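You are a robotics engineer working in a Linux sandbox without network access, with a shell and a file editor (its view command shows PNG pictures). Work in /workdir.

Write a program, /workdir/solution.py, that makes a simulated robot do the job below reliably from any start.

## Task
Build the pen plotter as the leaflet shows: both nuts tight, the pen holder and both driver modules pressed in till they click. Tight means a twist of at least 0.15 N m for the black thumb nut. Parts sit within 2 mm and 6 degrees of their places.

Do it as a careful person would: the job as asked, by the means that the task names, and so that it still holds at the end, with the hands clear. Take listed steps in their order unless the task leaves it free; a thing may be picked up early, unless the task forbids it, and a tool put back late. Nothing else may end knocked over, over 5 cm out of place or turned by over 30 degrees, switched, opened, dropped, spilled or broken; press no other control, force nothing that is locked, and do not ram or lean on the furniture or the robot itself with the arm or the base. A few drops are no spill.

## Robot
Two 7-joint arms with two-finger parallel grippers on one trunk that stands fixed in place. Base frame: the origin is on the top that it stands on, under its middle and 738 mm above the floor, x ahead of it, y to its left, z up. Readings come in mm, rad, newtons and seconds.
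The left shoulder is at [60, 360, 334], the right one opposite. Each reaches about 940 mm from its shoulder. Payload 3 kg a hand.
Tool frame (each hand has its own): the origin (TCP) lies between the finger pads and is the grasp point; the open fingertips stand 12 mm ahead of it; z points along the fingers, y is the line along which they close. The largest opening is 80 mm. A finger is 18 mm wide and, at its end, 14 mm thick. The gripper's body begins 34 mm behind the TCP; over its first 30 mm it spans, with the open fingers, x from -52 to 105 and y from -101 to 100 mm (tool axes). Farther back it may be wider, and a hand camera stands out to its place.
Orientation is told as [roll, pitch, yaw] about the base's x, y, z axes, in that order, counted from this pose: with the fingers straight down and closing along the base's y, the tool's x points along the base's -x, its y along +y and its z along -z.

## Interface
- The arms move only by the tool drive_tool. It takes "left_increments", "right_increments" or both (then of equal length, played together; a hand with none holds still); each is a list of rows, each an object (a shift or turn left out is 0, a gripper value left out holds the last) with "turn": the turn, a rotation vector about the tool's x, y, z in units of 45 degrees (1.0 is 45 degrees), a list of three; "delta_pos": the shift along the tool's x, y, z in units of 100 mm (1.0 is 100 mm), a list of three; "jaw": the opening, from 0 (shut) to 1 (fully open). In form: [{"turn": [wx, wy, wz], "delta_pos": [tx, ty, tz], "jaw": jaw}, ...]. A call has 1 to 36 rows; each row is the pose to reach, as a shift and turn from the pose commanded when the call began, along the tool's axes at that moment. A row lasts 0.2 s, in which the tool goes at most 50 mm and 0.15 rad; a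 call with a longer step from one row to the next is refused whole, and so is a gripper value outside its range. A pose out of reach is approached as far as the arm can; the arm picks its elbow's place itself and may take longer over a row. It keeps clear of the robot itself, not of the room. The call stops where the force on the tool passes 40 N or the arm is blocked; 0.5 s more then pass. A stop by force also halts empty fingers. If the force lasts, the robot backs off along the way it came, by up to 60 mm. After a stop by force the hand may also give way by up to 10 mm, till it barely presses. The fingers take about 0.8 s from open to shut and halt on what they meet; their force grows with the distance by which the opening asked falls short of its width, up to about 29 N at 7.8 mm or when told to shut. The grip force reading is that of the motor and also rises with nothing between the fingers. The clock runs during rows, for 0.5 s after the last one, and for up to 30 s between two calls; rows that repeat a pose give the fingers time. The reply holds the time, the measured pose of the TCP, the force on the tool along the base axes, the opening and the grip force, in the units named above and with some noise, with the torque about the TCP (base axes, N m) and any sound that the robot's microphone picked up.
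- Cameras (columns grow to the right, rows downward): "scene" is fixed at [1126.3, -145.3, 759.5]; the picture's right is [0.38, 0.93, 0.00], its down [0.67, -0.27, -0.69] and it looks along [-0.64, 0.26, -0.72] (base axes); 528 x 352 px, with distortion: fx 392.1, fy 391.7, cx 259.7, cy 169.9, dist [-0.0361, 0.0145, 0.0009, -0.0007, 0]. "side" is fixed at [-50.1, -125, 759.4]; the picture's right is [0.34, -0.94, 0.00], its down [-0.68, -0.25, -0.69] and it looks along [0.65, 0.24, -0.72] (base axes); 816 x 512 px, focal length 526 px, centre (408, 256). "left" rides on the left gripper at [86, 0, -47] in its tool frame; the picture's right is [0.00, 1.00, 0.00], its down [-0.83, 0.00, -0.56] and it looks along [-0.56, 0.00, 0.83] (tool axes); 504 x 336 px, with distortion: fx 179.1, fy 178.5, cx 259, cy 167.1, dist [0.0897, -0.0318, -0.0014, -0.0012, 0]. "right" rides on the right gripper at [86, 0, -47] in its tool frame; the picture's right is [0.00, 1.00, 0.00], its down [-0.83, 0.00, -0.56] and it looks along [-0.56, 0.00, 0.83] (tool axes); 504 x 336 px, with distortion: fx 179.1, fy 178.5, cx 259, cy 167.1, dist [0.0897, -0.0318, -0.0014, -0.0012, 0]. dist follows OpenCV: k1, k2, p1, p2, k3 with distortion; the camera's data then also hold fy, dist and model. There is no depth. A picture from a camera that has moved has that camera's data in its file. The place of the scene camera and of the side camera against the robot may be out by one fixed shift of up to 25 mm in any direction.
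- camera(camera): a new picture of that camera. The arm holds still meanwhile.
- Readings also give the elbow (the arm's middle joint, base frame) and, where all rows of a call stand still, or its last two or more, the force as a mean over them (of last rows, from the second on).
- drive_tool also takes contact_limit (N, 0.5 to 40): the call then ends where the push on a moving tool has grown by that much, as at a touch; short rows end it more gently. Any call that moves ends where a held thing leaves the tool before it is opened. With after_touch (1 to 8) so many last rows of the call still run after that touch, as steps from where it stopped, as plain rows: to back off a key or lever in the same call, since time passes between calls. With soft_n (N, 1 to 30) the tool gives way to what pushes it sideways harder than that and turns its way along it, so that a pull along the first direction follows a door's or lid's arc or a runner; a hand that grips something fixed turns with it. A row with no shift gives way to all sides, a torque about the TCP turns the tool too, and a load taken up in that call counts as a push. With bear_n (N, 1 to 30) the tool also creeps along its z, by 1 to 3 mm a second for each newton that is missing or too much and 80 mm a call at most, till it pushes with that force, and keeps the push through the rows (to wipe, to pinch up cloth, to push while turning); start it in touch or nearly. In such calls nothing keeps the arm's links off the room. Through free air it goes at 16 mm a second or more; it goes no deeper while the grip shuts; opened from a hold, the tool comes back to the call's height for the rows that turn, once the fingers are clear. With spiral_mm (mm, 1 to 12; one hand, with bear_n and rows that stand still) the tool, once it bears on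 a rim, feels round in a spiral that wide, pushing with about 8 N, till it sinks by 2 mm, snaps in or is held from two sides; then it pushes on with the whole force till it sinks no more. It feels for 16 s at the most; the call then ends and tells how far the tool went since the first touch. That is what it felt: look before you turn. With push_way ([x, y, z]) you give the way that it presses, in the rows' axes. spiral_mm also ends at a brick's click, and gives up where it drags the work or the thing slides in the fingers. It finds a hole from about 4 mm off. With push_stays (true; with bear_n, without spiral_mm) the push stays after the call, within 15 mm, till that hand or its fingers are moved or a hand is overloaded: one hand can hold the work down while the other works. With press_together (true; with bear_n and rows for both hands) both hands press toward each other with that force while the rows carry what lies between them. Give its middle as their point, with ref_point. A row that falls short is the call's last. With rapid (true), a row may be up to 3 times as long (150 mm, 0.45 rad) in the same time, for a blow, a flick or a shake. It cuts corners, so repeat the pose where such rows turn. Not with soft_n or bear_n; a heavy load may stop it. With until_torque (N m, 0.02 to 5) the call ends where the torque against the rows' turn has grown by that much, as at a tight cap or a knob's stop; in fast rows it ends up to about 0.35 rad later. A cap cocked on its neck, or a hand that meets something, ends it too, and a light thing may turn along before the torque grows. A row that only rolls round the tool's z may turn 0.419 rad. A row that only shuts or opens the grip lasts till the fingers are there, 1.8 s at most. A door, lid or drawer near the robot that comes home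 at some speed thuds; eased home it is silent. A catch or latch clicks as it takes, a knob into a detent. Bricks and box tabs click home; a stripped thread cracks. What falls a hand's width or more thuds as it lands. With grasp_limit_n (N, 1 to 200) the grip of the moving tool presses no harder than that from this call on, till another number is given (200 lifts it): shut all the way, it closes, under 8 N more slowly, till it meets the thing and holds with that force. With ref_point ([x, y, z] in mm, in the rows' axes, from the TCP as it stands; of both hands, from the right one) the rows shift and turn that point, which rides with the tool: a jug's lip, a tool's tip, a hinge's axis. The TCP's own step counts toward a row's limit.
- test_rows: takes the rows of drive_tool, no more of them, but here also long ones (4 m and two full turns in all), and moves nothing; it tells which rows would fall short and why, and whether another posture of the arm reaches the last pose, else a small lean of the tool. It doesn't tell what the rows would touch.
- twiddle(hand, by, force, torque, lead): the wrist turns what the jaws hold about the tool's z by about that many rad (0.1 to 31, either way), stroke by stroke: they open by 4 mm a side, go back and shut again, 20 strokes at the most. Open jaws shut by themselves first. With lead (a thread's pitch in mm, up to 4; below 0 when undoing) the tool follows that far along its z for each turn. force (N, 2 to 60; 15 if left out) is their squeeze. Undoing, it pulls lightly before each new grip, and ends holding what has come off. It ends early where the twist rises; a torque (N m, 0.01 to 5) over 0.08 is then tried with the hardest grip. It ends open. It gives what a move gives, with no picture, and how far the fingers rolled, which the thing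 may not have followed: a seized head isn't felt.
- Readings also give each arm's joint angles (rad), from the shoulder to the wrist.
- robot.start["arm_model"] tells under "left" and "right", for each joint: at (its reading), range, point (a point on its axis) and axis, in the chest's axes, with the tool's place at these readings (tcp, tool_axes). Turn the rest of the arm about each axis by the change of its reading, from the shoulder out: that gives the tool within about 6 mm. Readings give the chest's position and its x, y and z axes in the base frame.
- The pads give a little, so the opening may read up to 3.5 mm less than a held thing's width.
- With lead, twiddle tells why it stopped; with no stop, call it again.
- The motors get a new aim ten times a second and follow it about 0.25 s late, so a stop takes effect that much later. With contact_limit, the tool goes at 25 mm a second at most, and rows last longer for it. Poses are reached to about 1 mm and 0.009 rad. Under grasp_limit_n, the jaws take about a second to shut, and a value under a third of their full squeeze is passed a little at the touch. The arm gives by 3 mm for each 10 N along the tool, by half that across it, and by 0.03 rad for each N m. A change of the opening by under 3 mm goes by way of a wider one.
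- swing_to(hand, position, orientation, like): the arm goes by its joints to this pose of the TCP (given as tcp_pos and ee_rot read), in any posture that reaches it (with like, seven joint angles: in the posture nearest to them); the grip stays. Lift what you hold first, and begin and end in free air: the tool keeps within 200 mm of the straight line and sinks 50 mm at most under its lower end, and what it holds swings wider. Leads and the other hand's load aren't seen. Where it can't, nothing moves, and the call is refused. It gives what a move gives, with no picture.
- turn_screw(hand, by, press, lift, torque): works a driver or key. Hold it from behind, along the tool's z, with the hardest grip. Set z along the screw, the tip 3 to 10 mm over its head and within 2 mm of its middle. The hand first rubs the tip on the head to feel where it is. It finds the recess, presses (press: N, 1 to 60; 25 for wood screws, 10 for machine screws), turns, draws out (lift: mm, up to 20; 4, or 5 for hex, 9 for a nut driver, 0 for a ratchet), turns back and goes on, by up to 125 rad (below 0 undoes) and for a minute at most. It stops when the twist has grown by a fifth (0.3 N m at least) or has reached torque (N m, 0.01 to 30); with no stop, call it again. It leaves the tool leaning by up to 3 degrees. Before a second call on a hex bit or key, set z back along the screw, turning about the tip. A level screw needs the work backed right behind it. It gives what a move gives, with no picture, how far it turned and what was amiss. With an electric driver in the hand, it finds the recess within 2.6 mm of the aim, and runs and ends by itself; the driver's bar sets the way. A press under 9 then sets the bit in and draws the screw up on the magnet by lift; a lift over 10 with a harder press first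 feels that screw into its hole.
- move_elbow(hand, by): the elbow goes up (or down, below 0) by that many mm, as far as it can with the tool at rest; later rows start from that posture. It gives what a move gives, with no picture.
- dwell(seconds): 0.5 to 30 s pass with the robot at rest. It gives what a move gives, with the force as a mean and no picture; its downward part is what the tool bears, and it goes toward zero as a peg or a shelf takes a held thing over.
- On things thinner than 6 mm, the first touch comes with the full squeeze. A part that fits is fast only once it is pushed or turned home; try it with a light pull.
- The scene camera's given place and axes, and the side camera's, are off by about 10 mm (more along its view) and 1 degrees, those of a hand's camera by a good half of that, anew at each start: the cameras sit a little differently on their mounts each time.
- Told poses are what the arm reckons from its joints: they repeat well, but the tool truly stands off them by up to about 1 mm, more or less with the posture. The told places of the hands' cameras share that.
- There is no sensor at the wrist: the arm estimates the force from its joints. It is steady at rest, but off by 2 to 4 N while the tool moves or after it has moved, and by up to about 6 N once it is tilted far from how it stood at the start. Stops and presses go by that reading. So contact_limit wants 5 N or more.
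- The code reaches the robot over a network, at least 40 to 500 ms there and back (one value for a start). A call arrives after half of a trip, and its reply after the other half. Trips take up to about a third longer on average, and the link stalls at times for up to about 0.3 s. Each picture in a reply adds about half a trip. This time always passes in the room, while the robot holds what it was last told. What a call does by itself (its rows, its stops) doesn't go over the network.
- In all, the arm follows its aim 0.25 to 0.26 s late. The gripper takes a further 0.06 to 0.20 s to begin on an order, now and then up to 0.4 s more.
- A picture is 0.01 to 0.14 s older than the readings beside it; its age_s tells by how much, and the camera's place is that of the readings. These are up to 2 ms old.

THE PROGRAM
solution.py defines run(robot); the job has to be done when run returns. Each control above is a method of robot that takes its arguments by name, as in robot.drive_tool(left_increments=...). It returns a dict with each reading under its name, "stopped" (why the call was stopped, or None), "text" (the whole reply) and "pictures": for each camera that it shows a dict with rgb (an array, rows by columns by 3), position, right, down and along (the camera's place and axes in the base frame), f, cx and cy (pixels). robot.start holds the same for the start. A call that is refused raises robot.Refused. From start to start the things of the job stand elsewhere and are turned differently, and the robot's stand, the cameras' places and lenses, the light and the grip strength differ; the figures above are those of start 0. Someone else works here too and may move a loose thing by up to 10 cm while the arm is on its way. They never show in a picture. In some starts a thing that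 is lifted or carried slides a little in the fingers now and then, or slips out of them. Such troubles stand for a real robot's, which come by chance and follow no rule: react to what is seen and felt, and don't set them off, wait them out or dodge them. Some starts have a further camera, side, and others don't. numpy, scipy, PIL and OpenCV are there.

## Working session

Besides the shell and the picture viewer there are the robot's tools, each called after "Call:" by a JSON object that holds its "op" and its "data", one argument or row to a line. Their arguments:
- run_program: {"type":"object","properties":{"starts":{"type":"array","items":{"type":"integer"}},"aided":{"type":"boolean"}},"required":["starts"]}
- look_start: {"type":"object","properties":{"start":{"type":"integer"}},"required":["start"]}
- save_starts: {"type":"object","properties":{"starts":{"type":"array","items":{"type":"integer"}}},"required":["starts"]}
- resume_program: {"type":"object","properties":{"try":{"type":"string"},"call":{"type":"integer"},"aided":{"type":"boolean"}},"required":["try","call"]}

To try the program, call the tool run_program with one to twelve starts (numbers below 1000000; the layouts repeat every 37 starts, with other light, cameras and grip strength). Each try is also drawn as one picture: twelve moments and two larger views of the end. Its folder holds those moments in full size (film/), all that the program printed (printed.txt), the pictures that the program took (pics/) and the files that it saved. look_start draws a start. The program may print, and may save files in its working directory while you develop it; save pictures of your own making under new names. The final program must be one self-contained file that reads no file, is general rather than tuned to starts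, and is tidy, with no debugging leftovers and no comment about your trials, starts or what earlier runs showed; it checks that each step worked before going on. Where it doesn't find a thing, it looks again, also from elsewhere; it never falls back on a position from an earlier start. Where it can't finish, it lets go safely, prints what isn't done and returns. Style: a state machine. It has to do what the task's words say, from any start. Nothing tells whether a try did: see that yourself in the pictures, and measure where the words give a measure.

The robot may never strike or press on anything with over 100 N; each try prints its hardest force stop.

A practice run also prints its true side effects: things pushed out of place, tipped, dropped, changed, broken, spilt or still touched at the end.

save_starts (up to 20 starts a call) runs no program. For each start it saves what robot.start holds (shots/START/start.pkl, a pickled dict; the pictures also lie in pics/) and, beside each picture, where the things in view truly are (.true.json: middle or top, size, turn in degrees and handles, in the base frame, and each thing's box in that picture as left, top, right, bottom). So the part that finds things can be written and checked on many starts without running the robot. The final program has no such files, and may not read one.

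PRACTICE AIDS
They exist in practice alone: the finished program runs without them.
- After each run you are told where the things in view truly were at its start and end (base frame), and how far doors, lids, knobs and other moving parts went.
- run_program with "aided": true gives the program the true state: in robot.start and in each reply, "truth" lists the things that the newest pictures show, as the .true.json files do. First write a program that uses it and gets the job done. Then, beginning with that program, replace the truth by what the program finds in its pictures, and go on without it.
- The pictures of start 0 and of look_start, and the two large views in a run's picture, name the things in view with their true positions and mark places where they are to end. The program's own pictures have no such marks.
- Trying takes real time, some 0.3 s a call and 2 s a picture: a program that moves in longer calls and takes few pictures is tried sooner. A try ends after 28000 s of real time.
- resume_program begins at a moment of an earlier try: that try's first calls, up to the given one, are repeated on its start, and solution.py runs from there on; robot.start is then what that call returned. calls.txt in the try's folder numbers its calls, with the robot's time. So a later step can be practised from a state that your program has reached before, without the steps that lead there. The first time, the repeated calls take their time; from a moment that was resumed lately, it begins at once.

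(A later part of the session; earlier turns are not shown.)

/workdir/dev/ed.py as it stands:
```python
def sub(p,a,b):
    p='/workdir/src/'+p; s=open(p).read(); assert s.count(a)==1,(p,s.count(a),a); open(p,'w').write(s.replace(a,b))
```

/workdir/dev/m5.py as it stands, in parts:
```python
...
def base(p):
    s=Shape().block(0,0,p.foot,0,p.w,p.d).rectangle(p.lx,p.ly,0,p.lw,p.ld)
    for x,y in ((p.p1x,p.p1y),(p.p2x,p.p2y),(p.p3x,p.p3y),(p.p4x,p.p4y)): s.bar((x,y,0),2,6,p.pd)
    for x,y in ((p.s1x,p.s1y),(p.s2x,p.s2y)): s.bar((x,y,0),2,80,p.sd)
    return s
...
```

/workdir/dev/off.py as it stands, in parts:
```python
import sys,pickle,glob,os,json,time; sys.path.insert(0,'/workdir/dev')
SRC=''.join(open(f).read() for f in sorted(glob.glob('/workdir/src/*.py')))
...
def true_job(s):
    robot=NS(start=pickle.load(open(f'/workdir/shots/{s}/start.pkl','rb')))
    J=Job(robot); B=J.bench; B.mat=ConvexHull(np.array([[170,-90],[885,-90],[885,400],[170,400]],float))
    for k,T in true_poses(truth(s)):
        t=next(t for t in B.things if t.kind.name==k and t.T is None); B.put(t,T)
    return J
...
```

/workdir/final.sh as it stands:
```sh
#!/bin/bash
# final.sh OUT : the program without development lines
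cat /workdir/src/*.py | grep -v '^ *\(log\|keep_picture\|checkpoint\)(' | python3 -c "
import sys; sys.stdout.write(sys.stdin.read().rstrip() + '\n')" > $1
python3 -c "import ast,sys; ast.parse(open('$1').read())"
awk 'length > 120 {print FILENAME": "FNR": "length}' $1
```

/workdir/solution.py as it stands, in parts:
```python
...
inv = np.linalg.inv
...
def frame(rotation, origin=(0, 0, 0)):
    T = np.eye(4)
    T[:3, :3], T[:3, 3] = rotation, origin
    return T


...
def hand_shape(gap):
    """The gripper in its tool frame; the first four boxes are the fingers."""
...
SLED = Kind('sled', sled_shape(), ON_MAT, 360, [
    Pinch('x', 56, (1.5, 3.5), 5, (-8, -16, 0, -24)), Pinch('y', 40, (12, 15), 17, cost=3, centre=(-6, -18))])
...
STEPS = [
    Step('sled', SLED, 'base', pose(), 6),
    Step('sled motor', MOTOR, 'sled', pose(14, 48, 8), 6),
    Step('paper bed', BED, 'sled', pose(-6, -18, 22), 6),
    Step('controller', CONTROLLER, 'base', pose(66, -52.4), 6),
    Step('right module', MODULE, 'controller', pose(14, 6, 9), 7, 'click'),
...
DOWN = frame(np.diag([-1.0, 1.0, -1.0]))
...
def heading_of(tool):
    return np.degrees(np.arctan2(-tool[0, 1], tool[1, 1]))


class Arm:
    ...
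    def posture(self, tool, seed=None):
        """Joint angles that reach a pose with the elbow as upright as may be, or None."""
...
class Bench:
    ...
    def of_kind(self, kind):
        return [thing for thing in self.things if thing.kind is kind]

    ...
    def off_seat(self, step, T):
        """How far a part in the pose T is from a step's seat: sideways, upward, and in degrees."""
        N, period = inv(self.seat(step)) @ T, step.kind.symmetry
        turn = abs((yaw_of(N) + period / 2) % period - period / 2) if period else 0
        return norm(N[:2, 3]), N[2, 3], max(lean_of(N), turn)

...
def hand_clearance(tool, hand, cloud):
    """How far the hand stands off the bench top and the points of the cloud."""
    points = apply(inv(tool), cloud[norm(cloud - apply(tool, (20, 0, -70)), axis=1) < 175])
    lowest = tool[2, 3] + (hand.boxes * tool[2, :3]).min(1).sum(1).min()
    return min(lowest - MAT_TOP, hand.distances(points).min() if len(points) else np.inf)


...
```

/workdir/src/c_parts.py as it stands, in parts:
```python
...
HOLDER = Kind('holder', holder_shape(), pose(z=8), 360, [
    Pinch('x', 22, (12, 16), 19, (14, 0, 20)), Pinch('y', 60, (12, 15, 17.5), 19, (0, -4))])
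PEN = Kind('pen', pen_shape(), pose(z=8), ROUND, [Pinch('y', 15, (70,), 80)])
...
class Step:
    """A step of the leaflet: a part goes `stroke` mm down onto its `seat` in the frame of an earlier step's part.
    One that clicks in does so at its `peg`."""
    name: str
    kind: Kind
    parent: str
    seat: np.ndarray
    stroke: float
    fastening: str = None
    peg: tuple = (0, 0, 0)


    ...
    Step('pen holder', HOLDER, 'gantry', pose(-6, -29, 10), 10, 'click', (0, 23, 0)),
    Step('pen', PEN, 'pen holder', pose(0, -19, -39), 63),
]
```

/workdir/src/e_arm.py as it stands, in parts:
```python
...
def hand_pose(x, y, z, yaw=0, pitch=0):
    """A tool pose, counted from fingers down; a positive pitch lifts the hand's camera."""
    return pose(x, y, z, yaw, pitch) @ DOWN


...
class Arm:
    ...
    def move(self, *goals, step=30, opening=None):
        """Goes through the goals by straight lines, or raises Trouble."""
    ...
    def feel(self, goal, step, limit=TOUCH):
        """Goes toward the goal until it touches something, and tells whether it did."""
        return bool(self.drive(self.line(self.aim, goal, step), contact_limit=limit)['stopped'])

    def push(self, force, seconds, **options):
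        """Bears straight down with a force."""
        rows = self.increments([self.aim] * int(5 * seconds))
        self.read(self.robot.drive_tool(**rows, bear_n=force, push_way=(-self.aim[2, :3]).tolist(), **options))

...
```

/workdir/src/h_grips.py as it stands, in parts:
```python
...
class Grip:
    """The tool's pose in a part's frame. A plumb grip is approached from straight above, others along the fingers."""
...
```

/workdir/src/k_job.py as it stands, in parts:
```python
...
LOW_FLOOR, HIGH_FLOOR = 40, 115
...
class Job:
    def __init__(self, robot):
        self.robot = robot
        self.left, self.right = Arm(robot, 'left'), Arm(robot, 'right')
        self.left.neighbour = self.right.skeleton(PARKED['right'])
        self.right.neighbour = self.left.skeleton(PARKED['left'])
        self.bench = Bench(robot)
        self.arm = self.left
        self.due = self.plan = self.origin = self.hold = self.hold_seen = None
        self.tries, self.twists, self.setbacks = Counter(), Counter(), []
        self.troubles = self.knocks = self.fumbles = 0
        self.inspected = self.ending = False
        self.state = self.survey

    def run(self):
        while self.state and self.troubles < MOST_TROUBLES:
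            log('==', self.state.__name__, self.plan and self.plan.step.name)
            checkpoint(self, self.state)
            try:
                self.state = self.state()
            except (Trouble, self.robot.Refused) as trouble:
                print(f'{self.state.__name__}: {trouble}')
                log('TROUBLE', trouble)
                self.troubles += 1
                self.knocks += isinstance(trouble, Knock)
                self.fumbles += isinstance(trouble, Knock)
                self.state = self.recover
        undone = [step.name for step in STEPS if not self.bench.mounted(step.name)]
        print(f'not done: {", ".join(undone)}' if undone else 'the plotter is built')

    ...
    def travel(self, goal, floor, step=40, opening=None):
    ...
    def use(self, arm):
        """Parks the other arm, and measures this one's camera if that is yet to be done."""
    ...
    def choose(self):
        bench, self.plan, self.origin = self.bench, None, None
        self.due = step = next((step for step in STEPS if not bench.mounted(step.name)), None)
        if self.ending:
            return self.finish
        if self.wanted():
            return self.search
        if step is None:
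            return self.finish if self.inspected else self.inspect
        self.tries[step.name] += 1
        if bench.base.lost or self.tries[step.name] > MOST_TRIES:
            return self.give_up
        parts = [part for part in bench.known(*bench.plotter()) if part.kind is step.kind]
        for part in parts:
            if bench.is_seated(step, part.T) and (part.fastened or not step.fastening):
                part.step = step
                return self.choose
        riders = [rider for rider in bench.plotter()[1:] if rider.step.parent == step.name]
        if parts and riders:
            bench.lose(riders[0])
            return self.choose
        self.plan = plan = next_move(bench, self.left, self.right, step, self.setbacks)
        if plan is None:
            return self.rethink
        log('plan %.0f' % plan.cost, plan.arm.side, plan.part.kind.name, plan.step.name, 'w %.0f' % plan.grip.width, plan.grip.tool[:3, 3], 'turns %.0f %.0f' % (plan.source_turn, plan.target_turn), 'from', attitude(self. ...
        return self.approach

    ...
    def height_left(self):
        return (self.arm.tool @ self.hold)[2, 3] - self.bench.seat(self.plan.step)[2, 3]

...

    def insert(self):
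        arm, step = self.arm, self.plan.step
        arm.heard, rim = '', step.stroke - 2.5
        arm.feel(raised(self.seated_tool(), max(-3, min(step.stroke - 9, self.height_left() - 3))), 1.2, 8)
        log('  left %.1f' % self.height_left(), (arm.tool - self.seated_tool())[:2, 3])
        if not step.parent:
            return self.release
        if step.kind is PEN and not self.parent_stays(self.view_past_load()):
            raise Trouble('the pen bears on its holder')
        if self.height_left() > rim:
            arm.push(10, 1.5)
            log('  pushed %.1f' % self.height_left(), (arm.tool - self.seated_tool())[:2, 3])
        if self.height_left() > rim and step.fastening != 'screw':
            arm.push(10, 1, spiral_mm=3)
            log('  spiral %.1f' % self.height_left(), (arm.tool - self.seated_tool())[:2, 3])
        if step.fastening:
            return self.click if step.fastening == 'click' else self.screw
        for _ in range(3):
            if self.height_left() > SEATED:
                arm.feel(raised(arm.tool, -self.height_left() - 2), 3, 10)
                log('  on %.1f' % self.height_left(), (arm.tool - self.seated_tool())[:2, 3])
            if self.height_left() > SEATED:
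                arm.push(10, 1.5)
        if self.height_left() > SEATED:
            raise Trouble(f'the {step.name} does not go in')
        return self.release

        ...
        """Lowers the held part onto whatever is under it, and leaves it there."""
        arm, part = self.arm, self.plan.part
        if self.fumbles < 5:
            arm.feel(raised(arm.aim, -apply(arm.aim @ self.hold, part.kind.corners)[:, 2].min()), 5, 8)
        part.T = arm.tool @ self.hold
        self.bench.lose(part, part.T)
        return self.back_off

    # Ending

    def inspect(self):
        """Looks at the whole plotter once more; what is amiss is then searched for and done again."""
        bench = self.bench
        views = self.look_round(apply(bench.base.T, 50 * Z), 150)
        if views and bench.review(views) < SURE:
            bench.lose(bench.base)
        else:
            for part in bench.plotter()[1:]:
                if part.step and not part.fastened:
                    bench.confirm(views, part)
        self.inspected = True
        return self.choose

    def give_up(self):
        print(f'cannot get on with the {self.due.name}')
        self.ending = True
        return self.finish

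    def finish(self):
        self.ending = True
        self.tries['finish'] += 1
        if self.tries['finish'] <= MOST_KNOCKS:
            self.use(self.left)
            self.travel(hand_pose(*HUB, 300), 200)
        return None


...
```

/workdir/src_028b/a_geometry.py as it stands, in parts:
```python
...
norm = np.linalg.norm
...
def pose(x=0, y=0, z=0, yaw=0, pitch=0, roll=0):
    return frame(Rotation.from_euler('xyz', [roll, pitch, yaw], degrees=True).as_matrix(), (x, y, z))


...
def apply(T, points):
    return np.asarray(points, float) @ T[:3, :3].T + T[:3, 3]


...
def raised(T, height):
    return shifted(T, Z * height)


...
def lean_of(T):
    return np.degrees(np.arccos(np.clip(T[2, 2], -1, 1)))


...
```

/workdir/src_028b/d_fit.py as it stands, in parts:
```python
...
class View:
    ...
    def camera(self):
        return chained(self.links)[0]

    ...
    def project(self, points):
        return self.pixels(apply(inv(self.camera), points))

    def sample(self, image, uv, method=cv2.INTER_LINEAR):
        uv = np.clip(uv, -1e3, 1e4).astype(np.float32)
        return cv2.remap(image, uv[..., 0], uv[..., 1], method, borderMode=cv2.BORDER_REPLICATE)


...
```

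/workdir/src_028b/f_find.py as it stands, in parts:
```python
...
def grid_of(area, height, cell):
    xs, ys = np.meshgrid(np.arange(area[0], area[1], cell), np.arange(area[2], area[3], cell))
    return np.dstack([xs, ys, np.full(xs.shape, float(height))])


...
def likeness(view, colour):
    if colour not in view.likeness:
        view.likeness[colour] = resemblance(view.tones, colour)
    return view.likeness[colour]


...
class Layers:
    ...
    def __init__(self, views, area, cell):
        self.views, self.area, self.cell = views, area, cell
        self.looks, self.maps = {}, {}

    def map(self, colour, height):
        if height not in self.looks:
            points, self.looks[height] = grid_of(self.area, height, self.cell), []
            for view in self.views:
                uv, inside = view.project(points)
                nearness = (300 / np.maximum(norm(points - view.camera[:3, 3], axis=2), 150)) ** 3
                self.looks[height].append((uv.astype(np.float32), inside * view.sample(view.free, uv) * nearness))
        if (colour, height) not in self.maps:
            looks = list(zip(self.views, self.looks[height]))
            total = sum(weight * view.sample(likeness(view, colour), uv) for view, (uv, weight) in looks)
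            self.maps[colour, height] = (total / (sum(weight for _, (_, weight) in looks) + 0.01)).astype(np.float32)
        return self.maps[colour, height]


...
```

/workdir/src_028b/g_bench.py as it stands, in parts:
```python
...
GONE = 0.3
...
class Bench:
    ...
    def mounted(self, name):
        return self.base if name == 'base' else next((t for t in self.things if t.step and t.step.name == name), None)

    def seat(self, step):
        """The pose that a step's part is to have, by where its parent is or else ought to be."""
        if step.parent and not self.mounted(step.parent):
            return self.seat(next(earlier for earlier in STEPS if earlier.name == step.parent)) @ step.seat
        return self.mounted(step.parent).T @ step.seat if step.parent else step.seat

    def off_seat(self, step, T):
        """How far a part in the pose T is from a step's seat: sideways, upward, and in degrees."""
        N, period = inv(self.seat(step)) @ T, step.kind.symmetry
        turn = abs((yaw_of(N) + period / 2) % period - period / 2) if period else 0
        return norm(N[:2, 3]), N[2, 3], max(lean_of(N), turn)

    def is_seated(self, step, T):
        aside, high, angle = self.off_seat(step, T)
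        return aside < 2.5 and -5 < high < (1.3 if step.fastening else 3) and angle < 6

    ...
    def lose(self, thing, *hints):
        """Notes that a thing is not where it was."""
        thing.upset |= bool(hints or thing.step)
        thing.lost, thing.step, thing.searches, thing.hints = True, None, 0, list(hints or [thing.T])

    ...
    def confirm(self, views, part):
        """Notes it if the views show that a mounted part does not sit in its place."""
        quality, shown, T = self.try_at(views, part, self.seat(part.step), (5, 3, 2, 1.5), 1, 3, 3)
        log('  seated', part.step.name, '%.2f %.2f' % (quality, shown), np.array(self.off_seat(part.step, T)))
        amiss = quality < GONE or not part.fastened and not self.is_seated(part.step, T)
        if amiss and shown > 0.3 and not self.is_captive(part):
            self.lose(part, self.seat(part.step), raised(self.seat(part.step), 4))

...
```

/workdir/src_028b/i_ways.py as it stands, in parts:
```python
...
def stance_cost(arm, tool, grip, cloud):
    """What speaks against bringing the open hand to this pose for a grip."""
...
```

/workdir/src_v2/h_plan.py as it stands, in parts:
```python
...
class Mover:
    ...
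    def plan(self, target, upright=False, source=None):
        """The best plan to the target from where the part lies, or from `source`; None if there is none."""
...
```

```bash
cd /workdir; grep -h -B3 -A3 "heard: pop" runs/02*/log.txt | cut -c1-200; cp -r src src_029; cat > /tmp/e2.py <<'EOF'
import sys; sys.path.insert(0,'/workdir/dev')
from ed import sub
sub('f_find.py','''        self.views, self.area, self.cell = views, area, cell
        self.looks, self.maps = {}, {}

    def map(self, colour, height):
        if height not in self.looks:
            points, self.looks[height] = grid_of(self.area, height, self.cell), []
            for view in self.views:
                uv, inside = view.project(points)
                nearness = (300 / np.maximum(norm(points - view.camera[:3, 3], axis=2), 150)) ** 3
                self.looks[height].append((uv.astype(np.float32), inside * view.sample(view.free, uv) * nearness))
        if (colour, height) not in self.maps:
            looks = list(zip(self.views, self.looks[height]))
            total = sum(weight * view.sample(likeness(view, colour), uv) for view, (uv, weight) in looks)
            self.maps[colour, height] = (total / (sum(weight for _, (_, weight) in looks) + 0.01)).astype(np.float32)
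        return self.maps[colour, height]
''','''        self.views, self.area, self.cell, self.maps = views, area, cell, {}

    def map(self, colour, height):
        if (colour, height) not in self.maps:
            points, total, weights = grid_of(self.area, height, self.cell), 0, 0.01
            for view in self.views:
                uv, inside = view.project(points)
                nearness = (300 / np.maximum(norm(points - view.camera[:3, 3], axis=2), 150)) ** 3
                weight = inside * view.sample(view.free, uv) * nearness
                total, weights = total + weight * view.sample(likeness(view, colour), uv), weights + weight
            self.maps[colour, height] = (total / weights).astype(np.float32)
        return self.maps[colour, height]
''')
sub('c_parts.py','''    One that clicks in does so at its `peg`."""''','''    It is held there at its `peg`."""''')
sub('c_parts.py',"pose(0, -19, -39), 63),","pose(0, -19, -39), 63, peg=(0, 0, 56)),")
sub('g_bench.py','''        return norm(N[:2, 3]), N[2, 3], max(lean_of(N), turn)
''','''        offset = apply(N, step.peg) - step.peg
        return norm(offset[:2]), offset[2], max(lean_of(N), turn)
''')
sub('g_bench.py','''        amiss = quality < GONE or not part.fastened and not self.is_seated(part.step, T)
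''','''        amiss = quality < GONE or not (part.fastened or part.kind is PEN or self.is_seated(part.step, T))
''')
sub('k_job.py','''    def insert(self):
        arm, step = self.arm, self.plan.step
        arm.heard, rim = '', step.stroke - 2.5
''','''    def insert(self):
        """Lowers the part onto its seat. The pen is left to sink the last bit, lest it lever its holder out."""
        arm, step = self.arm, self.plan.step
        arm.heard, rim, end = '', step.stroke - 2.5, 1 if step.kind is PEN else -2
''')
sub('k_job.py','''arm.feel(raised(arm.tool, -self.height_left() - 2), 3, 10)''','''arm.feel(raised(arm.tool, end - self.height_left()), 3, 10)''')
sub('k_job.py','''        if step is None:
            return self.finish if self.inspected else self.inspect
''','''        if step is None:
            return self.press if self.holder_in_doubt else self.finish if self.inspected else self.inspect
''')
sub('k_job.py','''        self.tries[step.name] += 1
        if bench.base.lost or''','''        self.tries[step.name] += 1
        self.holder_in_doubt |= step.kind is PEN and self.tries[step.name] > 1
        if bench.base.lost or''')
sub('k_job.py','''        self.inspected = self.ending = False
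''','''        self.inspected = self.ending = self.holder_in_doubt = False
''')
sub('k_job.py','''                self.state = self.recover
''','''                self.state = self.recover
            self.holder_in_doubt |= 'pop' in self.arm.heard
''')
sub('k_job.py','''    # Ending

''','''    # Ending

    def press(self):
        """Presses the holder home once more, with shut fingertips over its peg."""
        self.use(self.left)
        arm, bench, holder = self.arm, self.bench, self.bench.mounted('pen holder')
        arm.heard, self.holder_in_doubt, self.inspected = '', False, False
        top = apply(holder.T, (*holder.step.peg[:2], HOLDER.corners[:, 2].max()))
        grip, cloud = Grip(np.eye(4), 0, plumb=True, play=0), bench.cloud(holder)
        tool = min((hand_pose(*top, heading) @ pose(z=-12) for heading in range(0, 360, 30)),
                   key=lambda T: stance_cost(arm, T, grip, cloud))
        self.travel(raised(tool, 20), HIGH_FLOOR, opening=0)
        arm.feel(raised(tool, -2), 2)
        arm.push(25, 2)
        home = 'snap' in arm.heard or (arm.tool - tool)[2, 3] < 1.5
        arm.move(raised(tool, 50), step=15)
        if not home:
            bench.lose(holder, holder.T)
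        return self.choose

''')
EOF
python3 /tmp/e2.py; cd dev; export OMP_NUM_THREADS=1 OPENBLAS_NUM_THREADS=1; timeout 200 python3 hp.py 029_start67 398:25 404:80 412:80 446:25; ls; head -50 sm.py
```

```text
     TRUE plotter pen [518.0, 123.0, 155.0] -111.0 0 [107.0, 202.0]
     TRUE pen holder [522.0, 139.0, 101.0] -10.0 19 [80.0, 123.0]
  left 54.4 [-0.23 -1.78]
  #688 t=1795 left=20 contact_limit=10 [517.  115.4  62.8] [ -0.7  72.8 -94.4] F [ 1.8  0.6 -1.2] gap 8.8 heard: pop
     TRUE paper bed [518.0, 126.0, 44.0] -12.0 0 [40.0, 49.0]
     TRUE plotter pen [518.0, 124.0, 96.0] -111.0 0 [49.0, 144.0]
     TRUE pen holder [523.0, 153.0, 80.0] -14.0 100 [49.0, 112.0]
mem 86
mem 102
0.9029275808936826 mem 248 t 22
398 plotter 0.76  holder 0.75 [-0.7  0.   1.1 -1.5 -1.1 -1.8]  pen 0.89 [ 0.2 -0.8 -0.7  2.5 -0.2 -0. ]  confirm 0.47 0.78 [1.27 3.27 0.  ]
404 plotter 0.78  holder 0.83 [-0.4 -0.6 -0.6  3.3 -0.8  0.9]  pen 0.94 [-0.6 -0.8 -0.1  2.3 -0.8  0. ]  confirm 0.32 0.78 [ 0.47 -2.1   0.  ]
412 plotter 0.79  holder 0.92 [-0.3 -1.   0.9  3.1 -0.7  1.8]  pen 0.82 [ 0.3  0.1 -0.8  2.4 -0.2  0. ]  confirm 0.46 0.74 [0.73 2.63 0.  ]
446 plotter 0.76  holder 0.93 [-0.1 -0.8  2.6  3.5 -0.7 -0. ]  pen 0.89 [-0.1 -0.1 -1.3  2.2 -0.3  0. ]  confirm 0.52 0.75 [0.89 2.84 0.  ]
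cam.py
cases.py
cl.py
col.pkl
col.py
col2.pkl
col2.py
crop.py
det.py
droptest.py
ed.py
ev.sh
far.py
fs.py
h1.py
h2.py
h3.py
h4.py
h5.py
hg.py
hg2.py
hooks.py
hp.py
hr.py
hr.sh
hv.py
ik.py
j1.py
lf.py
lg.sh
lib0.py
lint.py
m1.pkl
m1.py
m2.py
m3.pkl
m3.py
m4.py
m5.pkl
m5.py
mc.py
mc2.py
meas.py
mont.py
mp.py
off.py
p2.py
p3.py
pa.py
pb.py
pc.py
pl.py
pn.py
pv.py
q.py
rt.py
see.py
sl.py
sliptest.py
sliptest2.py
sm.py
state.py
sv.py
t1.py
tape.py
truth.py
x1.py
z.py
# sm.py RUN... : what is notable in runs
from tape import *
import re
for run in sys.argv[1:]:
  for d in sorted(glob.glob('/workdir/runs/'+run+'*')):
    L=open(d+'/log.txt').read().split('\n'); print('=====',d.split('/')[-1],L[-2][:30]); n=0; step=''; side=0; j3=0
    for l in L:
        m=re.match(r'\s*#(\d+)',l); n=int(m.group(1)) if m else n
        if l.startswith('plan'): step=l.split('[')[0][5:]
        l=re.sub(r' +',' ',l).strip(); show=None
        if l.startswith('elbow'):
            v=l.replace('[',' ').replace(']',' ').split(); side=max(side,abs(float(v[1]))); j3=max(j3,abs(float(v[4])))
        if l.startswith(('TROUBLE','== search','NOTE','Traceback')) or 'Error' in l: show=l
        elif 'twiddle hand' in l: show='tw '+l.split('gap')[1][5:]
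        elif 'heard' in l and 'snap' not in l or 'leant' in l or 'REFUSED' in l or 'move_elbow' in l or 'passed' in l: show=l[-150:]
        elif l.startswith('seated'):
            v=[float(x) for x in l.replace('[',' ').replace(']',' ').split()[1:]]
            if v[0]<0.6 or max(map(abs,v[2:5]))>1.7 or abs(v[7])>3: show=l
        elif l.startswith('plotter') and float(l.split()[1])<0.68: show=l
        if show: print('  ',n,step,'|',show[:170])
    print('   elbow side %.0f j3 %.2f'%(side,j3),'snaps',sum('snap' in l and 'heard' in l for l in L),'calls',n)
```

```bash
cd /workdir; python3 - <<'EOF'
import sys; sys.path.insert(0,'/workdir/dev')
from ed import sub
sub('k_job.py',"step.stroke - 2.5, 1 if step.kind is PEN else -2","step.stroke - 2.5, 0.5 if step.kind is PEN else -2")
EOF
cat > dev/pt.py <<'EOF'
from off import *
def checkpoint(*a): pass
for s in map(int,sys.argv[1:]):
    J=true_job(s); B=J.bench; A=J.left; A.calibrated=True
    for step in STEPS:
        part=next(t for t in B.of_kind(step.kind) if not t.step); part.T=B.seat(step); part.step=step
    A.tool=A.aim=raised(B.of_kind(PEN)[0].T@hand_pose(0,0,82,-15),30); A.joints=A.posture(A.tool); A.gap=25
    least=[99]; cloud=B.cloud(B.of_kind(HOLDER)[0]); trace=[]
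    class R:
        class Refused(Exception): pass
        def drive_tool(self,left_increments,**o):
            aim=A.aim
            for r in left_increments:
                T=aim@frame(Rotation.from_rotvec(np.array(r['turn'])*np.pi/4).as_matrix(),np.array(r['delta_pos'])*100)
                gap=80*r['jaw'] if 'jaw' in r else A.gap
                least[0]=min(least[0],hand_clearance(T,hand_shape(max(gap,A.gap)),cloud))
            trace.append((len(left_increments),T[:3,3].round(),round(heading_of(T)),list(o)))
            return {'left_ee_rot':Rotation.from_matrix((T@inv(DOWN))[:3,:3]).as_euler('xyz'),'left_tcp_pos':T[:3,3],'left_joint angles':A.posture(T),'left_finger_gap':gap,'stopped':None}
    A.robot=J.robot=R(); J.holder_in_doubt=True
    st=J.choose(); nxt=st(); print(s,st.__name__,nxt.__name__,J.choose().__name__,'clear %.1f'%least[0],B.of_kind(HOLDER)[0].lost,apply(B.of_kind(HOLDER)[0].T,(0,23,24)).round(1),trace)
    print(B.off_seat(STEPS[-1],B.of_kind(PEN)[0].T@pose(0,0,56,pitch=3)@pose(0,0,-56)), B.off_seat(STEPS[0],raised(B.of_kind(SLED)[0].T,2)))
EOF
cd dev; export OMP_NUM_THREADS=1 OPENBLAS_NUM_THREADS=1; timeout 100 python3 pt.py 0 13 30; cd ..; ./final.sh /workdir/solution.py; python3 dev/lint.py solution.py | grep -v self; cp solution.py final_030.py
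```

```text
0 press choose inspect clear 7.2 False [547.2 241.8 116. ] [(7, array([547., 242., 148.]), -30, []), (11, array([547., 242., 126.]), -30, ['contact_limit']), (10, array([547., 242., 126.]), -30, ['bear_n', 'push_way']), (5, array([547., 242., 178.]), -30, [])]
(np.float64(1.2301271113817725e-13), np.float64(0.0), np.float64(3.0000000000000444)) (np.float64(0.0), np.float64(2.0), np.float64(0.0))
13 press choose inspect clear 9.6 False [512.1 193.2 116. ] [(10, array([512., 193., 148.]), -30, []), (11, array([512., 193., 126.]), -30, ['contact_limit']), (10, array([512., 193., 126.]), -30, ['bear_n', 'push_way']), (5, array([512., 193., 178.]), -30, [])]
(np.float64(1.0459707289250167e-13), np.float64(7.105427357601002e-15), np.float64(2.9999999999999227)) (np.float64(1.139086659085919e-13), np.float64(2.0), np.float64(0.0))
30 press choose inspect clear 6.0 False [512.4 158.1 116. ] [(6, array([512., 158., 148.]), 0, []), (11, array([512., 158., 126.]), 0, ['contact_limit']), (10, array([512., 158., 126.]), 0, ['bear_n', 'push_way']), (5, array([512., 158., 178.]), 0, [])]
(np.float64(6.528111455144943e-14), np.float64(0.0), np.float64(3.0000000000000444)) (np.float64(0.0), np.float64(2.0), np.float64(0.0))
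undefined []
```

Call:
{"op": "run_program", "data": {
  "starts": [100,101,102,103,105,106,107,110]
}}

```text
start 100: the program ran to its end; ended at 1180 s after 418 calls; force stops 0; side effects: none; picture: runs/030_start100/film.png
truly, at the start (base frame, mm): plotter base middle [525.0, 127.0, 51.0], turned -6.0 degrees; bed sled middle [339.0, 212.0, 16.0], turned -2.0 degrees; paper bed middle [365.0, -29.0, 7.0], turned 8.0 degrees; plotter gantry middle [518.0, -6.0, 12.0], turned 0.0 degrees; sled motor middle [274.0, 22.0, 11.0], turned 20.0 degrees; spacer tube middle [275.0, 160.0, 34.0], turned 19.0 degrees; sled motor middle [202.0, 100.0, 11.0], turned 24.0 degrees; spacer tube middle [208.0, 176.0, 34.0], turned -36.0 degrees; controller board middle [716.0, -14.0, 10.0], turned 16.0 degrees; plotter pen middle [779.0, 176.0, 56.0], turned -11.0 degrees; black thumb nut middle [782.0, -25.0, 10.0], turned -17.0 degrees; black thumb nut middle [822.0, 25.0, 10.0], turned 5.0 degrees; driver module middle [710.0, 96.0, 22.0], turned -11.0 degrees; driver module middle [757.0, 86.0, 22.0], turned -11.0 degrees; pen holder middle [728.0, 188.0, 20.0], turned -11.0 degrees; pen plotter leaflet middle [640.0, 416.0, 135.0], turned 15.0 degrees
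truly, at the end (base frame, mm): plotter base middle [524.0, 126.0, 51.0], turned -6.0 degrees; bed sled middle [524.0, 126.0, 32.0], turned -6.0 degrees; paper bed middle [516.0, 109.0, 45.0], turned -6.0 degrees; plotter gantry middle [527.0, 155.0, 92.0], turned -6.0 degrees; sled motor middle [540.0, 148.0, 35.0], turned -5.0 degrees; spacer tube middle [439.0, 164.0, 50.0], turned 35.0 degrees; sled motor middle [549.0, 158.0, 101.0], turned -96.0 degrees; spacer tube middle [614.0, 147.0, 50.0], turned -21.0 degrees; controller board middle [584.0, 67.0, 26.0], turned -6.0 degrees; plotter pen middle [517.0, 108.0, 100.0], turned -11.0 degrees; black thumb nut middle [614.0, 147.0, 99.0], turned 121.0 degrees; black thumb nut middle [439.0, 165.0, 99.0], turned 175.0 degrees; driver module middle [571.0, 75.0, 38.0], turned -6.0 degrees; driver module middle [599.0, 72.0, 38.0], turned 174.0 degrees; pen holder middle [518.0, 126.0, 104.0], turned -5.0 degrees; plotter parts rack middle [746.0, 152.0, 22.0], turned -11.0 degrees
searching for the pen
the sled is in place
searching for the motor
the sled motor is in place
the paper bed is in place
the controller is in place
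the right module is in place
the left module is in place
the left spacer is in place
the right spacer is in place
the gantry is in place
the left nut is in place
the right nut is in place
the gantry motor is in place
the pen holder is in place
the pen is in place
the plotter is built

start 101: the program ran to its end; ended at 378 s after 156 calls; force stops 0; side effects: none; picture: runs/030_start101/film.png
truly, at the start (base frame, mm): plotter base middle [531.0, 174.0, 51.0], turned 1.0 degrees; bed sled middle [327.0, 178.0, 16.0], turned 3.0 degrees; paper bed middle [347.0, 52.0, 7.0], turned -6.0 degrees; plotter gantry middle [510.0, -16.0, 12.0], turned 0.0 degrees; sled motor middle [272.0, -4.0, 11.0], turned 8.0 degrees; spacer tube middle [254.0, 127.0, 34.0], turned -23.0 degrees; sled motor middle [214.0, 6.0, 11.0], turned 27.0 degrees; spacer tube middle [264.0, 302.0, 34.0], turned -6.0 degrees; controller board middle [705.0, -18.0, 10.0], turned 21.0 degrees; plotter pen middle [759.0, 182.0, 56.0], turned 1.0 degrees; black thumb nut middle [715.0, 41.0, 10.0], turned -4.0 degrees; black thumb nut middle [872.0, -32.0, 10.0], turned -27.0 degrees; driver module middle [708.0, 90.0, 22.0], turned 1.0 degrees; driver module middle [756.0, 90.0, 22.0], turned 1.0 degrees; pen holder middle [707.0, 184.0, 20.0], turned 1.0 degrees; pen plotter leaflet middle [511.0, 385.0, 135.0], turned 3.0 degrees
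truly, at the end (base frame, mm): plotter base middle [531.0, 174.0, 51.0], turned 1.0 degrees; bed sled middle [531.0, 175.0, 32.0], turned 1.0 degrees; paper bed middle [526.0, 157.0, 45.0], turned 1.0 degrees; plotter gantry middle [510.0, -16.0, 12.0], turned 0.0 degrees; sled motor middle [272.0, -4.0, 11.0], turned 8.0 degrees; spacer tube middle [443.0, 202.0, 50.0], turned -8.0 degrees; sled motor middle [545.0, 198.0, 35.0], turned 1.0 degrees; spacer tube middle [264.0, 302.0, 34.0], turned -6.0 degrees; controller board middle [599.0, 124.0, 26.0], turned 1.0 degrees; plotter pen middle [759.0, 182.0, 56.0], turned 1.0 degrees; black thumb nut middle [715.0, 41.0, 10.0], turned -4.0 degrees; black thumb nut middle [872.0, -32.0, 10.0], turned -27.0 degrees; driver module middle [585.0, 129.0, 37.0], turned 1.0 degrees; driver module middle [613.0, 130.0, 38.0], turned -179.0 degrees; pen holder middle [707.0, 184.0, 20.0], turned 1.0 degrees; pen plotter leaflet middle [511.0, 385.0, 135.0], turned 3.0 degrees
the sled is in place
the sled motor is in place
the paper bed is in place
the controller is in place
the right module is in place
the left module is in place
approach: the left hand finds no clear way
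the left spacer is in place
cannot get on with the right spacer
not done: right spacer, gantry, left nut, right nut, gantry motor, pen holder, pen

start 102: the program ran to its end; ended at 2146 s after 671 calls; force stops 0; side effects: none; picture: runs/030_start102/film.png
truly, at the start (base frame, mm): plotter base middle [522.0, 121.0, 51.0], turned 0.0 degrees; bed sled middle [350.0, 160.0, 16.0], turned -3.0 degrees; paper bed middle [345.0, -14.0, 7.0], turned 19.0 degrees; plotter gantry middle [555.0, -29.0, 12.0], turned 3.0 degrees; sled motor middle [274.0, 28.0, 11.0], turned 7.0 degrees; spacer tube middle [226.0, 136.0, 34.0], turned -1.0 degrees; sled motor middle [206.0, -9.0, 11.0], turned -7.0 degrees; spacer tube middle [260.0, 196.0, 34.0], turned 12.0 degrees; controller board middle [709.0, 30.0, 10.0], turned 23.0 degrees; plotter pen middle [793.0, 212.0, 56.0], turned -21.0 degrees; black thumb nut middle [775.0, -27.0, 10.0], turned 4.0 degrees; black thumb nut middle [796.0, 67.0, 10.0], turned 16.0 degrees; driver module middle [712.0, 144.0, 22.0], turned -21.0 degrees; driver module middle [757.0, 127.0, 22.0], turned -21.0 degrees; pen holder middle [745.0, 232.0, 20.0], turned -21.0 degrees; pen plotter leaflet middle [397.0, 373.0, 135.0], turned -7.0 degrees
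truly, at the end (base frame, mm): plotter base middle [522.0, 121.0, 51.0], turned 0.0 degrees; bed sled middle [522.0, 121.0, 32.0], turned 0.0 degrees; paper bed middle [345.0, -14.0, 7.0], turned 19.0 degrees; plotter gantry middle [555.0, -29.0, 12.0], turned 3.0 degrees; sled motor middle [274.0, 28.0, 11.0], turned 7.0 degrees; spacer tube middle [226.0, 136.0, 34.0], turned -1.0 degrees; sled motor middle [537.0, 144.0, 35.0], turned 0.0 degrees; spacer tube middle [260.0, 196.0, 34.0], turned 12.0 degrees; controller board middle [709.0, 30.0, 10.0], turned 23.0 degrees; plotter pen middle [793.0, 212.0, 56.0], turned -21.0 degrees; black thumb nut middle [775.0, -27.0, 10.0], turned 4.0 degrees; black thumb nut middle [796.0, 67.0, 10.0], turned 16.0 degrees; driver module middle [712.0, 144.0, 22.0], turned -21.0 degrees; driver module middle [757.0, 127.0, 22.0], turned -21.0 degrees; pen holder middle [745.0, 232.0, 20.0], turned -21.0 degrees; pen plotter leaflet middle [397.0, 373.0, 135.0], turned -7.0 degrees
the sled is in place
the sled motor is in place
searching for the bed
searching for the bed
searching for the bed
searching for the bed
searching for the bed
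searching for the bed
searching for the bed
searching for the bed
searching for the bed
searching for the bed
searching for the bed
searching for the bed
searching for the bed
searching for the bed
searching for the bed
searching for the bed
searching for the bed
searching for the bed
searching for the bed
searching for the bed
searching for the bed
searching for the bed
searching for the bed
searching for the bed
searching for the bed
searching for the bed
searching for the bed
searching for the bed
searching for the bed
searching for the bed
cannot get on with the paper bed
not done: paper bed, controller, right module, left module, left spacer, right spacer, gantry, left nut, right nut, gantry motor, pen holder, pen

start 103: the program ran to its end; ended at 1222 s after 393 calls; force stops 0; side effects: none; picture: runs/030_start103/film.png
truly, at the start (base frame, mm): plotter base middle [556.0, 145.0, 51.0], turned 3.0 degrees; bed sled middle [398.0, 159.0, 16.0], turned 1.0 degrees; paper bed middle [338.0, -20.0, 7.0], turned 10.0 degrees; plotter gantry middle [502.0, 13.0, 12.0], turned 5.0 degrees; sled motor middle [223.0, 123.0, 11.0], turned 8.0 degrees; spacer tube middle [278.0, 170.0, 34.0], turned 12.0 degrees; sled motor middle [250.0, -41.0, 11.0], turned 18.0 degrees; spacer tube middle [285.0, 107.0, 34.0], turned -9.0 degrees; controller board middle [717.0, -19.0, 10.0], turned -7.0 degrees; plotter pen middle [781.0, 239.0, 56.0], turned 12.0 degrees; black thumb nut middle [783.0, 63.0, 10.0], turned -20.0 degrees; black thumb nut middle [838.0, 49.0, 10.0], turned -35.0 degrees; driver module middle [750.0, 139.0, 22.0], turned 12.0 degrees; driver module middle [797.0, 149.0, 22.0], turned 12.0 degrees; pen holder middle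 [730.0, 230.0, 20.0], turned 12.0 degrees; pen plotter leaflet middle [593.0, 442.0, 135.0], turned 8.0 degrees
truly, at the end (base frame, mm): plotter base middle [555.0, 145.0, 51.0], turned 3.0 degrees; bed sled middle [555.0, 144.0, 32.0], turned 3.0 degrees; paper bed middle [550.0, 126.0, 45.0], turned 3.0 degrees; plotter gantry middle [553.0, 175.0, 92.0], turned 3.0 degrees; sled motor middle [574.0, 180.0, 101.0], turned -87.0 degrees; spacer tube middle [641.0, 179.0, 50.0], turned 27.0 degrees; sled motor middle [568.0, 168.0, 35.0], turned 4.0 degrees; spacer tube middle [465.0, 169.0, 50.0], turned 6.0 degrees; controller board middle [624.0, 97.0, 26.0], turned 3.0 degrees; plotter pen middle [550.0, 126.0, 100.0], turned 12.0 degrees; black thumb nut middle [465.0, 170.0, 99.0], turned -53.0 degrees; black thumb nut middle [641.0, 180.0, 99.0], turned 134.0 degrees; driver module middle [610.0, 102.0, 38.0], turned 3.0 degrees; driver module middle [638.0, 103.0, 38.0], turned 4.0 degrees; pen holder middle [549.0, 144.0, 104.0], turned 4.0 degrees; plotter parts rack middle [760.0, 204.0, 22.0], turned 12.0 degrees
the sled is in place
the sled motor is in place
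the paper bed is in place
the controller is in place
the right module is in place
the left module is in place
the left spacer is in place
the right spacer is in place
the gantry is in place
the left nut is in place
the right nut is in place
the gantry motor is in place
the pen holder is in place
the pen is in place
the plotter is built

start 105: the program ran to its end; ended at 1027 s after 379 calls; force stops 0; side effects: none; picture: runs/030_start105/film.png
truly, at the start (base frame, mm): plotter base middle [535.0, 123.0, 51.0], turned 5.0 degrees; bed sled middle [341.0, 201.0, 16.0], turned -13.0 degrees; paper bed middle [340.0, 64.0, 7.0], turned -7.0 degrees; plotter gantry middle [505.0, -46.0, 12.0], turned 11.0 degrees; sled motor middle [325.0, -26.0, 11.0], turned -7.0 degrees; spacer tube middle [236.0, 145.0, 34.0], turned 10.0 degrees; sled motor middle [248.0, -25.0, 11.0], turned -19.0 degrees; spacer tube middle [213.0, 201.0, 34.0], turned -2.0 degrees; controller board middle [667.0, -56.0, 10.0], turned -14.0 degrees; plotter pen middle [771.0, 298.0, 56.0], turned 19.0 degrees; black thumb nut middle [829.0, 122.0, 10.0], turned 21.0 degrees; black thumb nut middle [879.0, 100.0, 10.0], turned -33.0 degrees; driver module middle [751.0, 194.0, 22.0], turned 19.0 degrees; driver module middle [797.0, 209.0, 22.0], turned 19.0 degrees; pen holder middle [721.0, 283.0, 20.0], turned 19.0 degrees; pen plotter leaflet middle [394.0, 418.0, 135.0], turned -4.0 degrees
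truly, at the end (base frame, mm): plotter base middle [533.0, 123.0, 51.0], turned 5.0 degrees; bed sled middle [533.0, 123.0, 32.0], turned 5.0 degrees; paper bed middle [529.0, 104.0, 45.0], turned 6.0 degrees; plotter gantry middle [530.0, 153.0, 92.0], turned 5.0 degrees; sled motor middle [545.0, 147.0, 35.0], turned 5.0 degrees; spacer tube middle [618.0, 161.0, 50.0], turned 25.0 degrees; sled motor middle [550.0, 159.0, 101.0], turned -85.0 degrees; spacer tube middle [443.0, 145.0, 50.0], turned 13.0 degrees; controller board middle [604.0, 77.0, 26.0], turned 5.0 degrees; plotter pen middle [529.0, 104.0, 100.0], turned 19.0 degrees; black thumb nut middle [442.0, 145.0, 99.0], turned 110.0 degrees; black thumb nut middle [618.0, 161.0, 99.0], turned 100.0 degrees; driver module middle [590.0, 82.0, 38.0], turned 5.0 degrees; driver module middle [617.0, 85.0, 38.0], turned 6.0 degrees; pen holder middle [527.0, 123.0, 104.0], turned 6.0 degrees; pen plotter leaflet middle [394.0, 418.0, 135.0], turned -4.0 degrees
the sled is in place
the sled motor is in place
the paper bed is in place
the controller is in place
the right module is in place
the left module is in place
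approach: the left hand finds no clear way
the left spacer is in place
the right spacer is in place
the gantry is in place
the left nut is in place
the right nut is in place
the gantry motor is in place
the pen holder is in place
the pen is in place
the plotter is built

start 106: the program ran to its end; ended at 1056 s after 396 calls; force stops 0; side effects: none; picture: runs/030_start106/film.png
truly, at the start (base frame, mm): plotter base middle [526.0, 184.0, 51.0], turned 7.0 degrees; bed sled middle [338.0, 174.0, 16.0], turned 19.0 degrees; paper bed middle [355.0, 0.0, 7.0], turned -1.0 degrees; plotter gantry middle [522.0, -10.0, 12.0], turned -4.0 degrees; sled motor middle [289.0, -36.0, 11.0], turned -7.0 degrees; spacer tube middle [250.0, 140.0, 34.0], turned 19.0 degrees; sled motor middle [230.0, -49.0, 11.0], turned 1.0 degrees; spacer tube middle [341.0, 274.0, 34.0], turned 11.0 degrees; controller board middle [705.0, -44.0, 10.0], turned 17.0 degrees; plotter pen middle [786.0, 192.0, 56.0], turned -16.0 degrees; black thumb nut middle [751.0, 49.0, 10.0], turned 3.0 degrees; black thumb nut middle [796.0, 37.0, 10.0], turned 33.0 degrees; driver module middle [711.0, 118.0, 22.0], turned -16.0 degrees; driver module middle [758.0, 105.0, 22.0], turned -16.0 degrees; pen holder middle [737.0, 208.0, 20.0], turned -16.0 degrees; pen plotter leaflet middle [539.0, 447.0, 135.0], turned -3.0 degrees
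truly, at the end (base frame, mm): plotter base middle [525.0, 183.0, 51.0], turned 8.0 degrees; bed sled middle [525.0, 184.0, 32.0], turned 8.0 degrees; paper bed middle [522.0, 165.0, 45.0], turned 8.0 degrees; plotter gantry middle [521.0, 213.0, 92.0], turned 8.0 degrees; sled motor middle [536.0, 208.0, 35.0], turned 8.0 degrees; spacer tube middle [608.0, 224.0, 50.0], turned 33.0 degrees; sled motor middle [541.0, 221.0, 101.0], turned -82.0 degrees; spacer tube middle [434.0, 201.0, 50.0], turned 12.0 degrees; controller board middle [597.0, 141.0, 26.0], turned 7.0 degrees; plotter pen middle [522.0, 165.0, 100.0], turned -16.0 degrees; black thumb nut middle [434.0, 201.0, 99.0], turned 39.0 degrees; black thumb nut middle [608.0, 225.0, 99.0], turned -9.0 degrees; driver module middle [583.0, 145.0, 38.0], turned 7.0 degrees; driver module middle [610.0, 149.0, 38.0], turned -172.0 degrees; pen holder middle [519.0, 183.0, 104.0], turned 8.0 degrees; plotter parts rack middle [751.0, 171.0, 22.0], turned -16.0 degrees
the sled is in place
the sled motor is in place
the paper bed is in place
the controller is in place
the right module is in place
the left module is in place
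the left spacer is in place
the right spacer is in place
the gantry is in place
the left nut is in place
the right nut is in place
searching for the motor
searching for the motor
the gantry motor is in place
the pen holder is in place
the pen is in place
the plotter is built

start 107: the program ran to its end; ended at 984 s after 380 calls; force stops 0; side effects: none; picture: runs/030_start107/film.png
truly, at the start (base frame, mm): plotter base middle [549.0, 165.0, 51.0], turned -8.0 degrees; bed sled middle [322.0, 220.0, 16.0], turned -4.0 degrees; paper bed middle [367.0, -28.0, 7.0], turned -3.0 degrees; plotter gantry middle [544.0, -4.0, 12.0], turned -2.0 degrees; sled motor middle [287.0, 77.0, 11.0], turned 20.0 degrees; spacer tube middle [224.0, 106.0, 34.0], turned -2.0 degrees; sled motor middle [296.0, -18.0, 11.0], turned -4.0 degrees; spacer tube middle [243.0, 200.0, 34.0], turned -29.0 degrees; controller board middle [693.0, -23.0, 10.0], turned -12.0 degrees; plotter pen middle [801.0, 253.0, 56.0], turned -15.0 degrees; black thumb nut middle [777.0, -57.0, 10.0], turned 7.0 degrees; black thumb nut middle [824.0, 78.0, 10.0], turned -4.0 degrees; driver module middle [726.0, 178.0, 22.0], turned -15.0 degrees; driver module middle [772.0, 166.0, 22.0], turned -15.0 degrees; pen holder middle [751.0, 269.0, 20.0], turned -15.0 degrees; pen plotter leaflet middle [434.0, 432.0, 135.0], turned -7.0 degrees
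truly, at the end (base frame, mm): plotter base middle [550.0, 166.0, 51.0], turned -7.0 degrees; bed sled middle [550.0, 166.0, 32.0], turned -8.0 degrees; paper bed middle [542.0, 149.0, 45.0], turned -7.0 degrees; plotter gantry middle [554.0, 196.0, 92.0], turned -7.0 degrees; sled motor middle [576.0, 198.0, 101.0], turned -98.0 degrees; spacer tube middle [467.0, 207.0, 50.0], turned 13.0 degrees; sled motor middle [567.0, 187.0, 35.0], turned -8.0 degrees; spacer tube middle [641.0, 184.0, 50.0], turned -14.0 degrees; controller board middle [609.0, 106.0, 26.0], turned -7.0 degrees; plotter pen middle [543.0, 149.0, 100.0], turned -15.0 degrees; black thumb nut middle [641.0, 184.0, 99.0], turned -27.0 degrees; black thumb nut middle [467.0, 207.0, 99.0], turned -33.0 degrees; driver module middle [596.0, 113.0, 38.0], turned 172.0 degrees; driver module middle [624.0, 110.0, 38.0], turned -7.0 degrees; pen holder middle [545.0, 166.0, 104.0], turned -7.0 degrees; pen plotter leaflet middle [434.0, 432.0, 135.0], turned -7.0 degrees
the sled is in place
the sled motor is in place
the paper bed is in place
the controller is in place
the right module is in place
the left module is in place
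approach: the left hand finds no clear way
the left spacer is in place
the right spacer is in place
the gantry is in place
the left nut is in place
the right nut is in place
the gantry motor is in place
the pen holder is in place
the pen is in place
the plotter is built

start 110: the program ran to its end; ended at 1110 s after 377 calls; force stops 0; side effects: none; picture: runs/030_start110/film.png
truly, at the start (base frame, mm): plotter base middle [540.0, 161.0, 51.0], turned 2.0 degrees; bed sled middle [366.0, 190.0, 16.0], turned 14.0 degrees; paper bed middle [378.0, 53.0, 7.0], turned 19.0 degrees; plotter gantry middle [553.0, 4.0, 12.0], turned -16.0 degrees; sled motor middle [276.0, 17.0, 11.0], turned -7.0 degrees; spacer tube middle [258.0, 115.0, 34.0], turned -10.0 degrees; sled motor middle [230.0, 14.0, 11.0], turned -10.0 degrees; spacer tube middle [281.0, 269.0, 34.0], turned 33.0 degrees; controller board middle [718.0, -30.0, 10.0], turned -26.0 degrees; plotter pen middle [778.0, 207.0, 56.0], turned 18.0 degrees; black thumb nut middle [795.0, -15.0, 10.0], turned 24.0 degrees; black thumb nut middle [866.0, -14.0, 10.0], turned -1.0 degrees; driver module middle [758.0, 103.0, 22.0], turned 18.0 degrees; driver module middle [803.0, 118.0, 22.0], turned 18.0 degrees; pen holder middle [728.0, 192.0, 20.0], turned 18.0 degrees; pen plotter leaflet middle [655.0, 409.0, 135.0], turned -4.0 degrees
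truly, at the end (base frame, mm): plotter base middle [539.0, 162.0, 51.0], turned 2.0 degrees; bed sled middle [539.0, 163.0, 32.0], turned 2.0 degrees; paper bed middle [534.0, 145.0, 45.0], turned 2.0 degrees; plotter gantry middle [538.0, 193.0, 92.0], turned 2.0 degrees; sled motor middle [553.0, 186.0, 35.0], turned 2.0 degrees; spacer tube middle [450.0, 190.0, 50.0], turned 5.0 degrees; sled motor middle [559.0, 199.0, 101.0], turned -88.0 degrees; spacer tube middle [625.0, 195.0, 50.0], turned 33.0 degrees; controller board middle [606.0, 112.0, 26.0], turned 2.0 degrees; plotter pen middle [534.0, 145.0, 100.0], turned 7.0 degrees; black thumb nut middle [450.0, 190.0, 99.0], turned 140.0 degrees; black thumb nut middle [626.0, 195.0, 99.0], turned -165.0 degrees; driver module middle [592.0, 118.0, 38.0], turned 2.0 degrees; driver module middle [620.0, 119.0, 38.0], turned -178.0 degrees; pen holder middle [534.0, 162.0, 104.0], turned 2.0 degrees; plotter parts rack middle [761.0, 170.0, 22.0], turned 19.0 degrees
the sled is in place
the sled motor is in place
the paper bed is in place
the controller is in place
the right module is in place
the left module is in place
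the left spacer is in place
the right spacer is in place
the gantry is in place
the left nut is in place
the right nut is in place
the gantry motor is in place
the pen holder is in place
the pen is in place
the plotter is built
```

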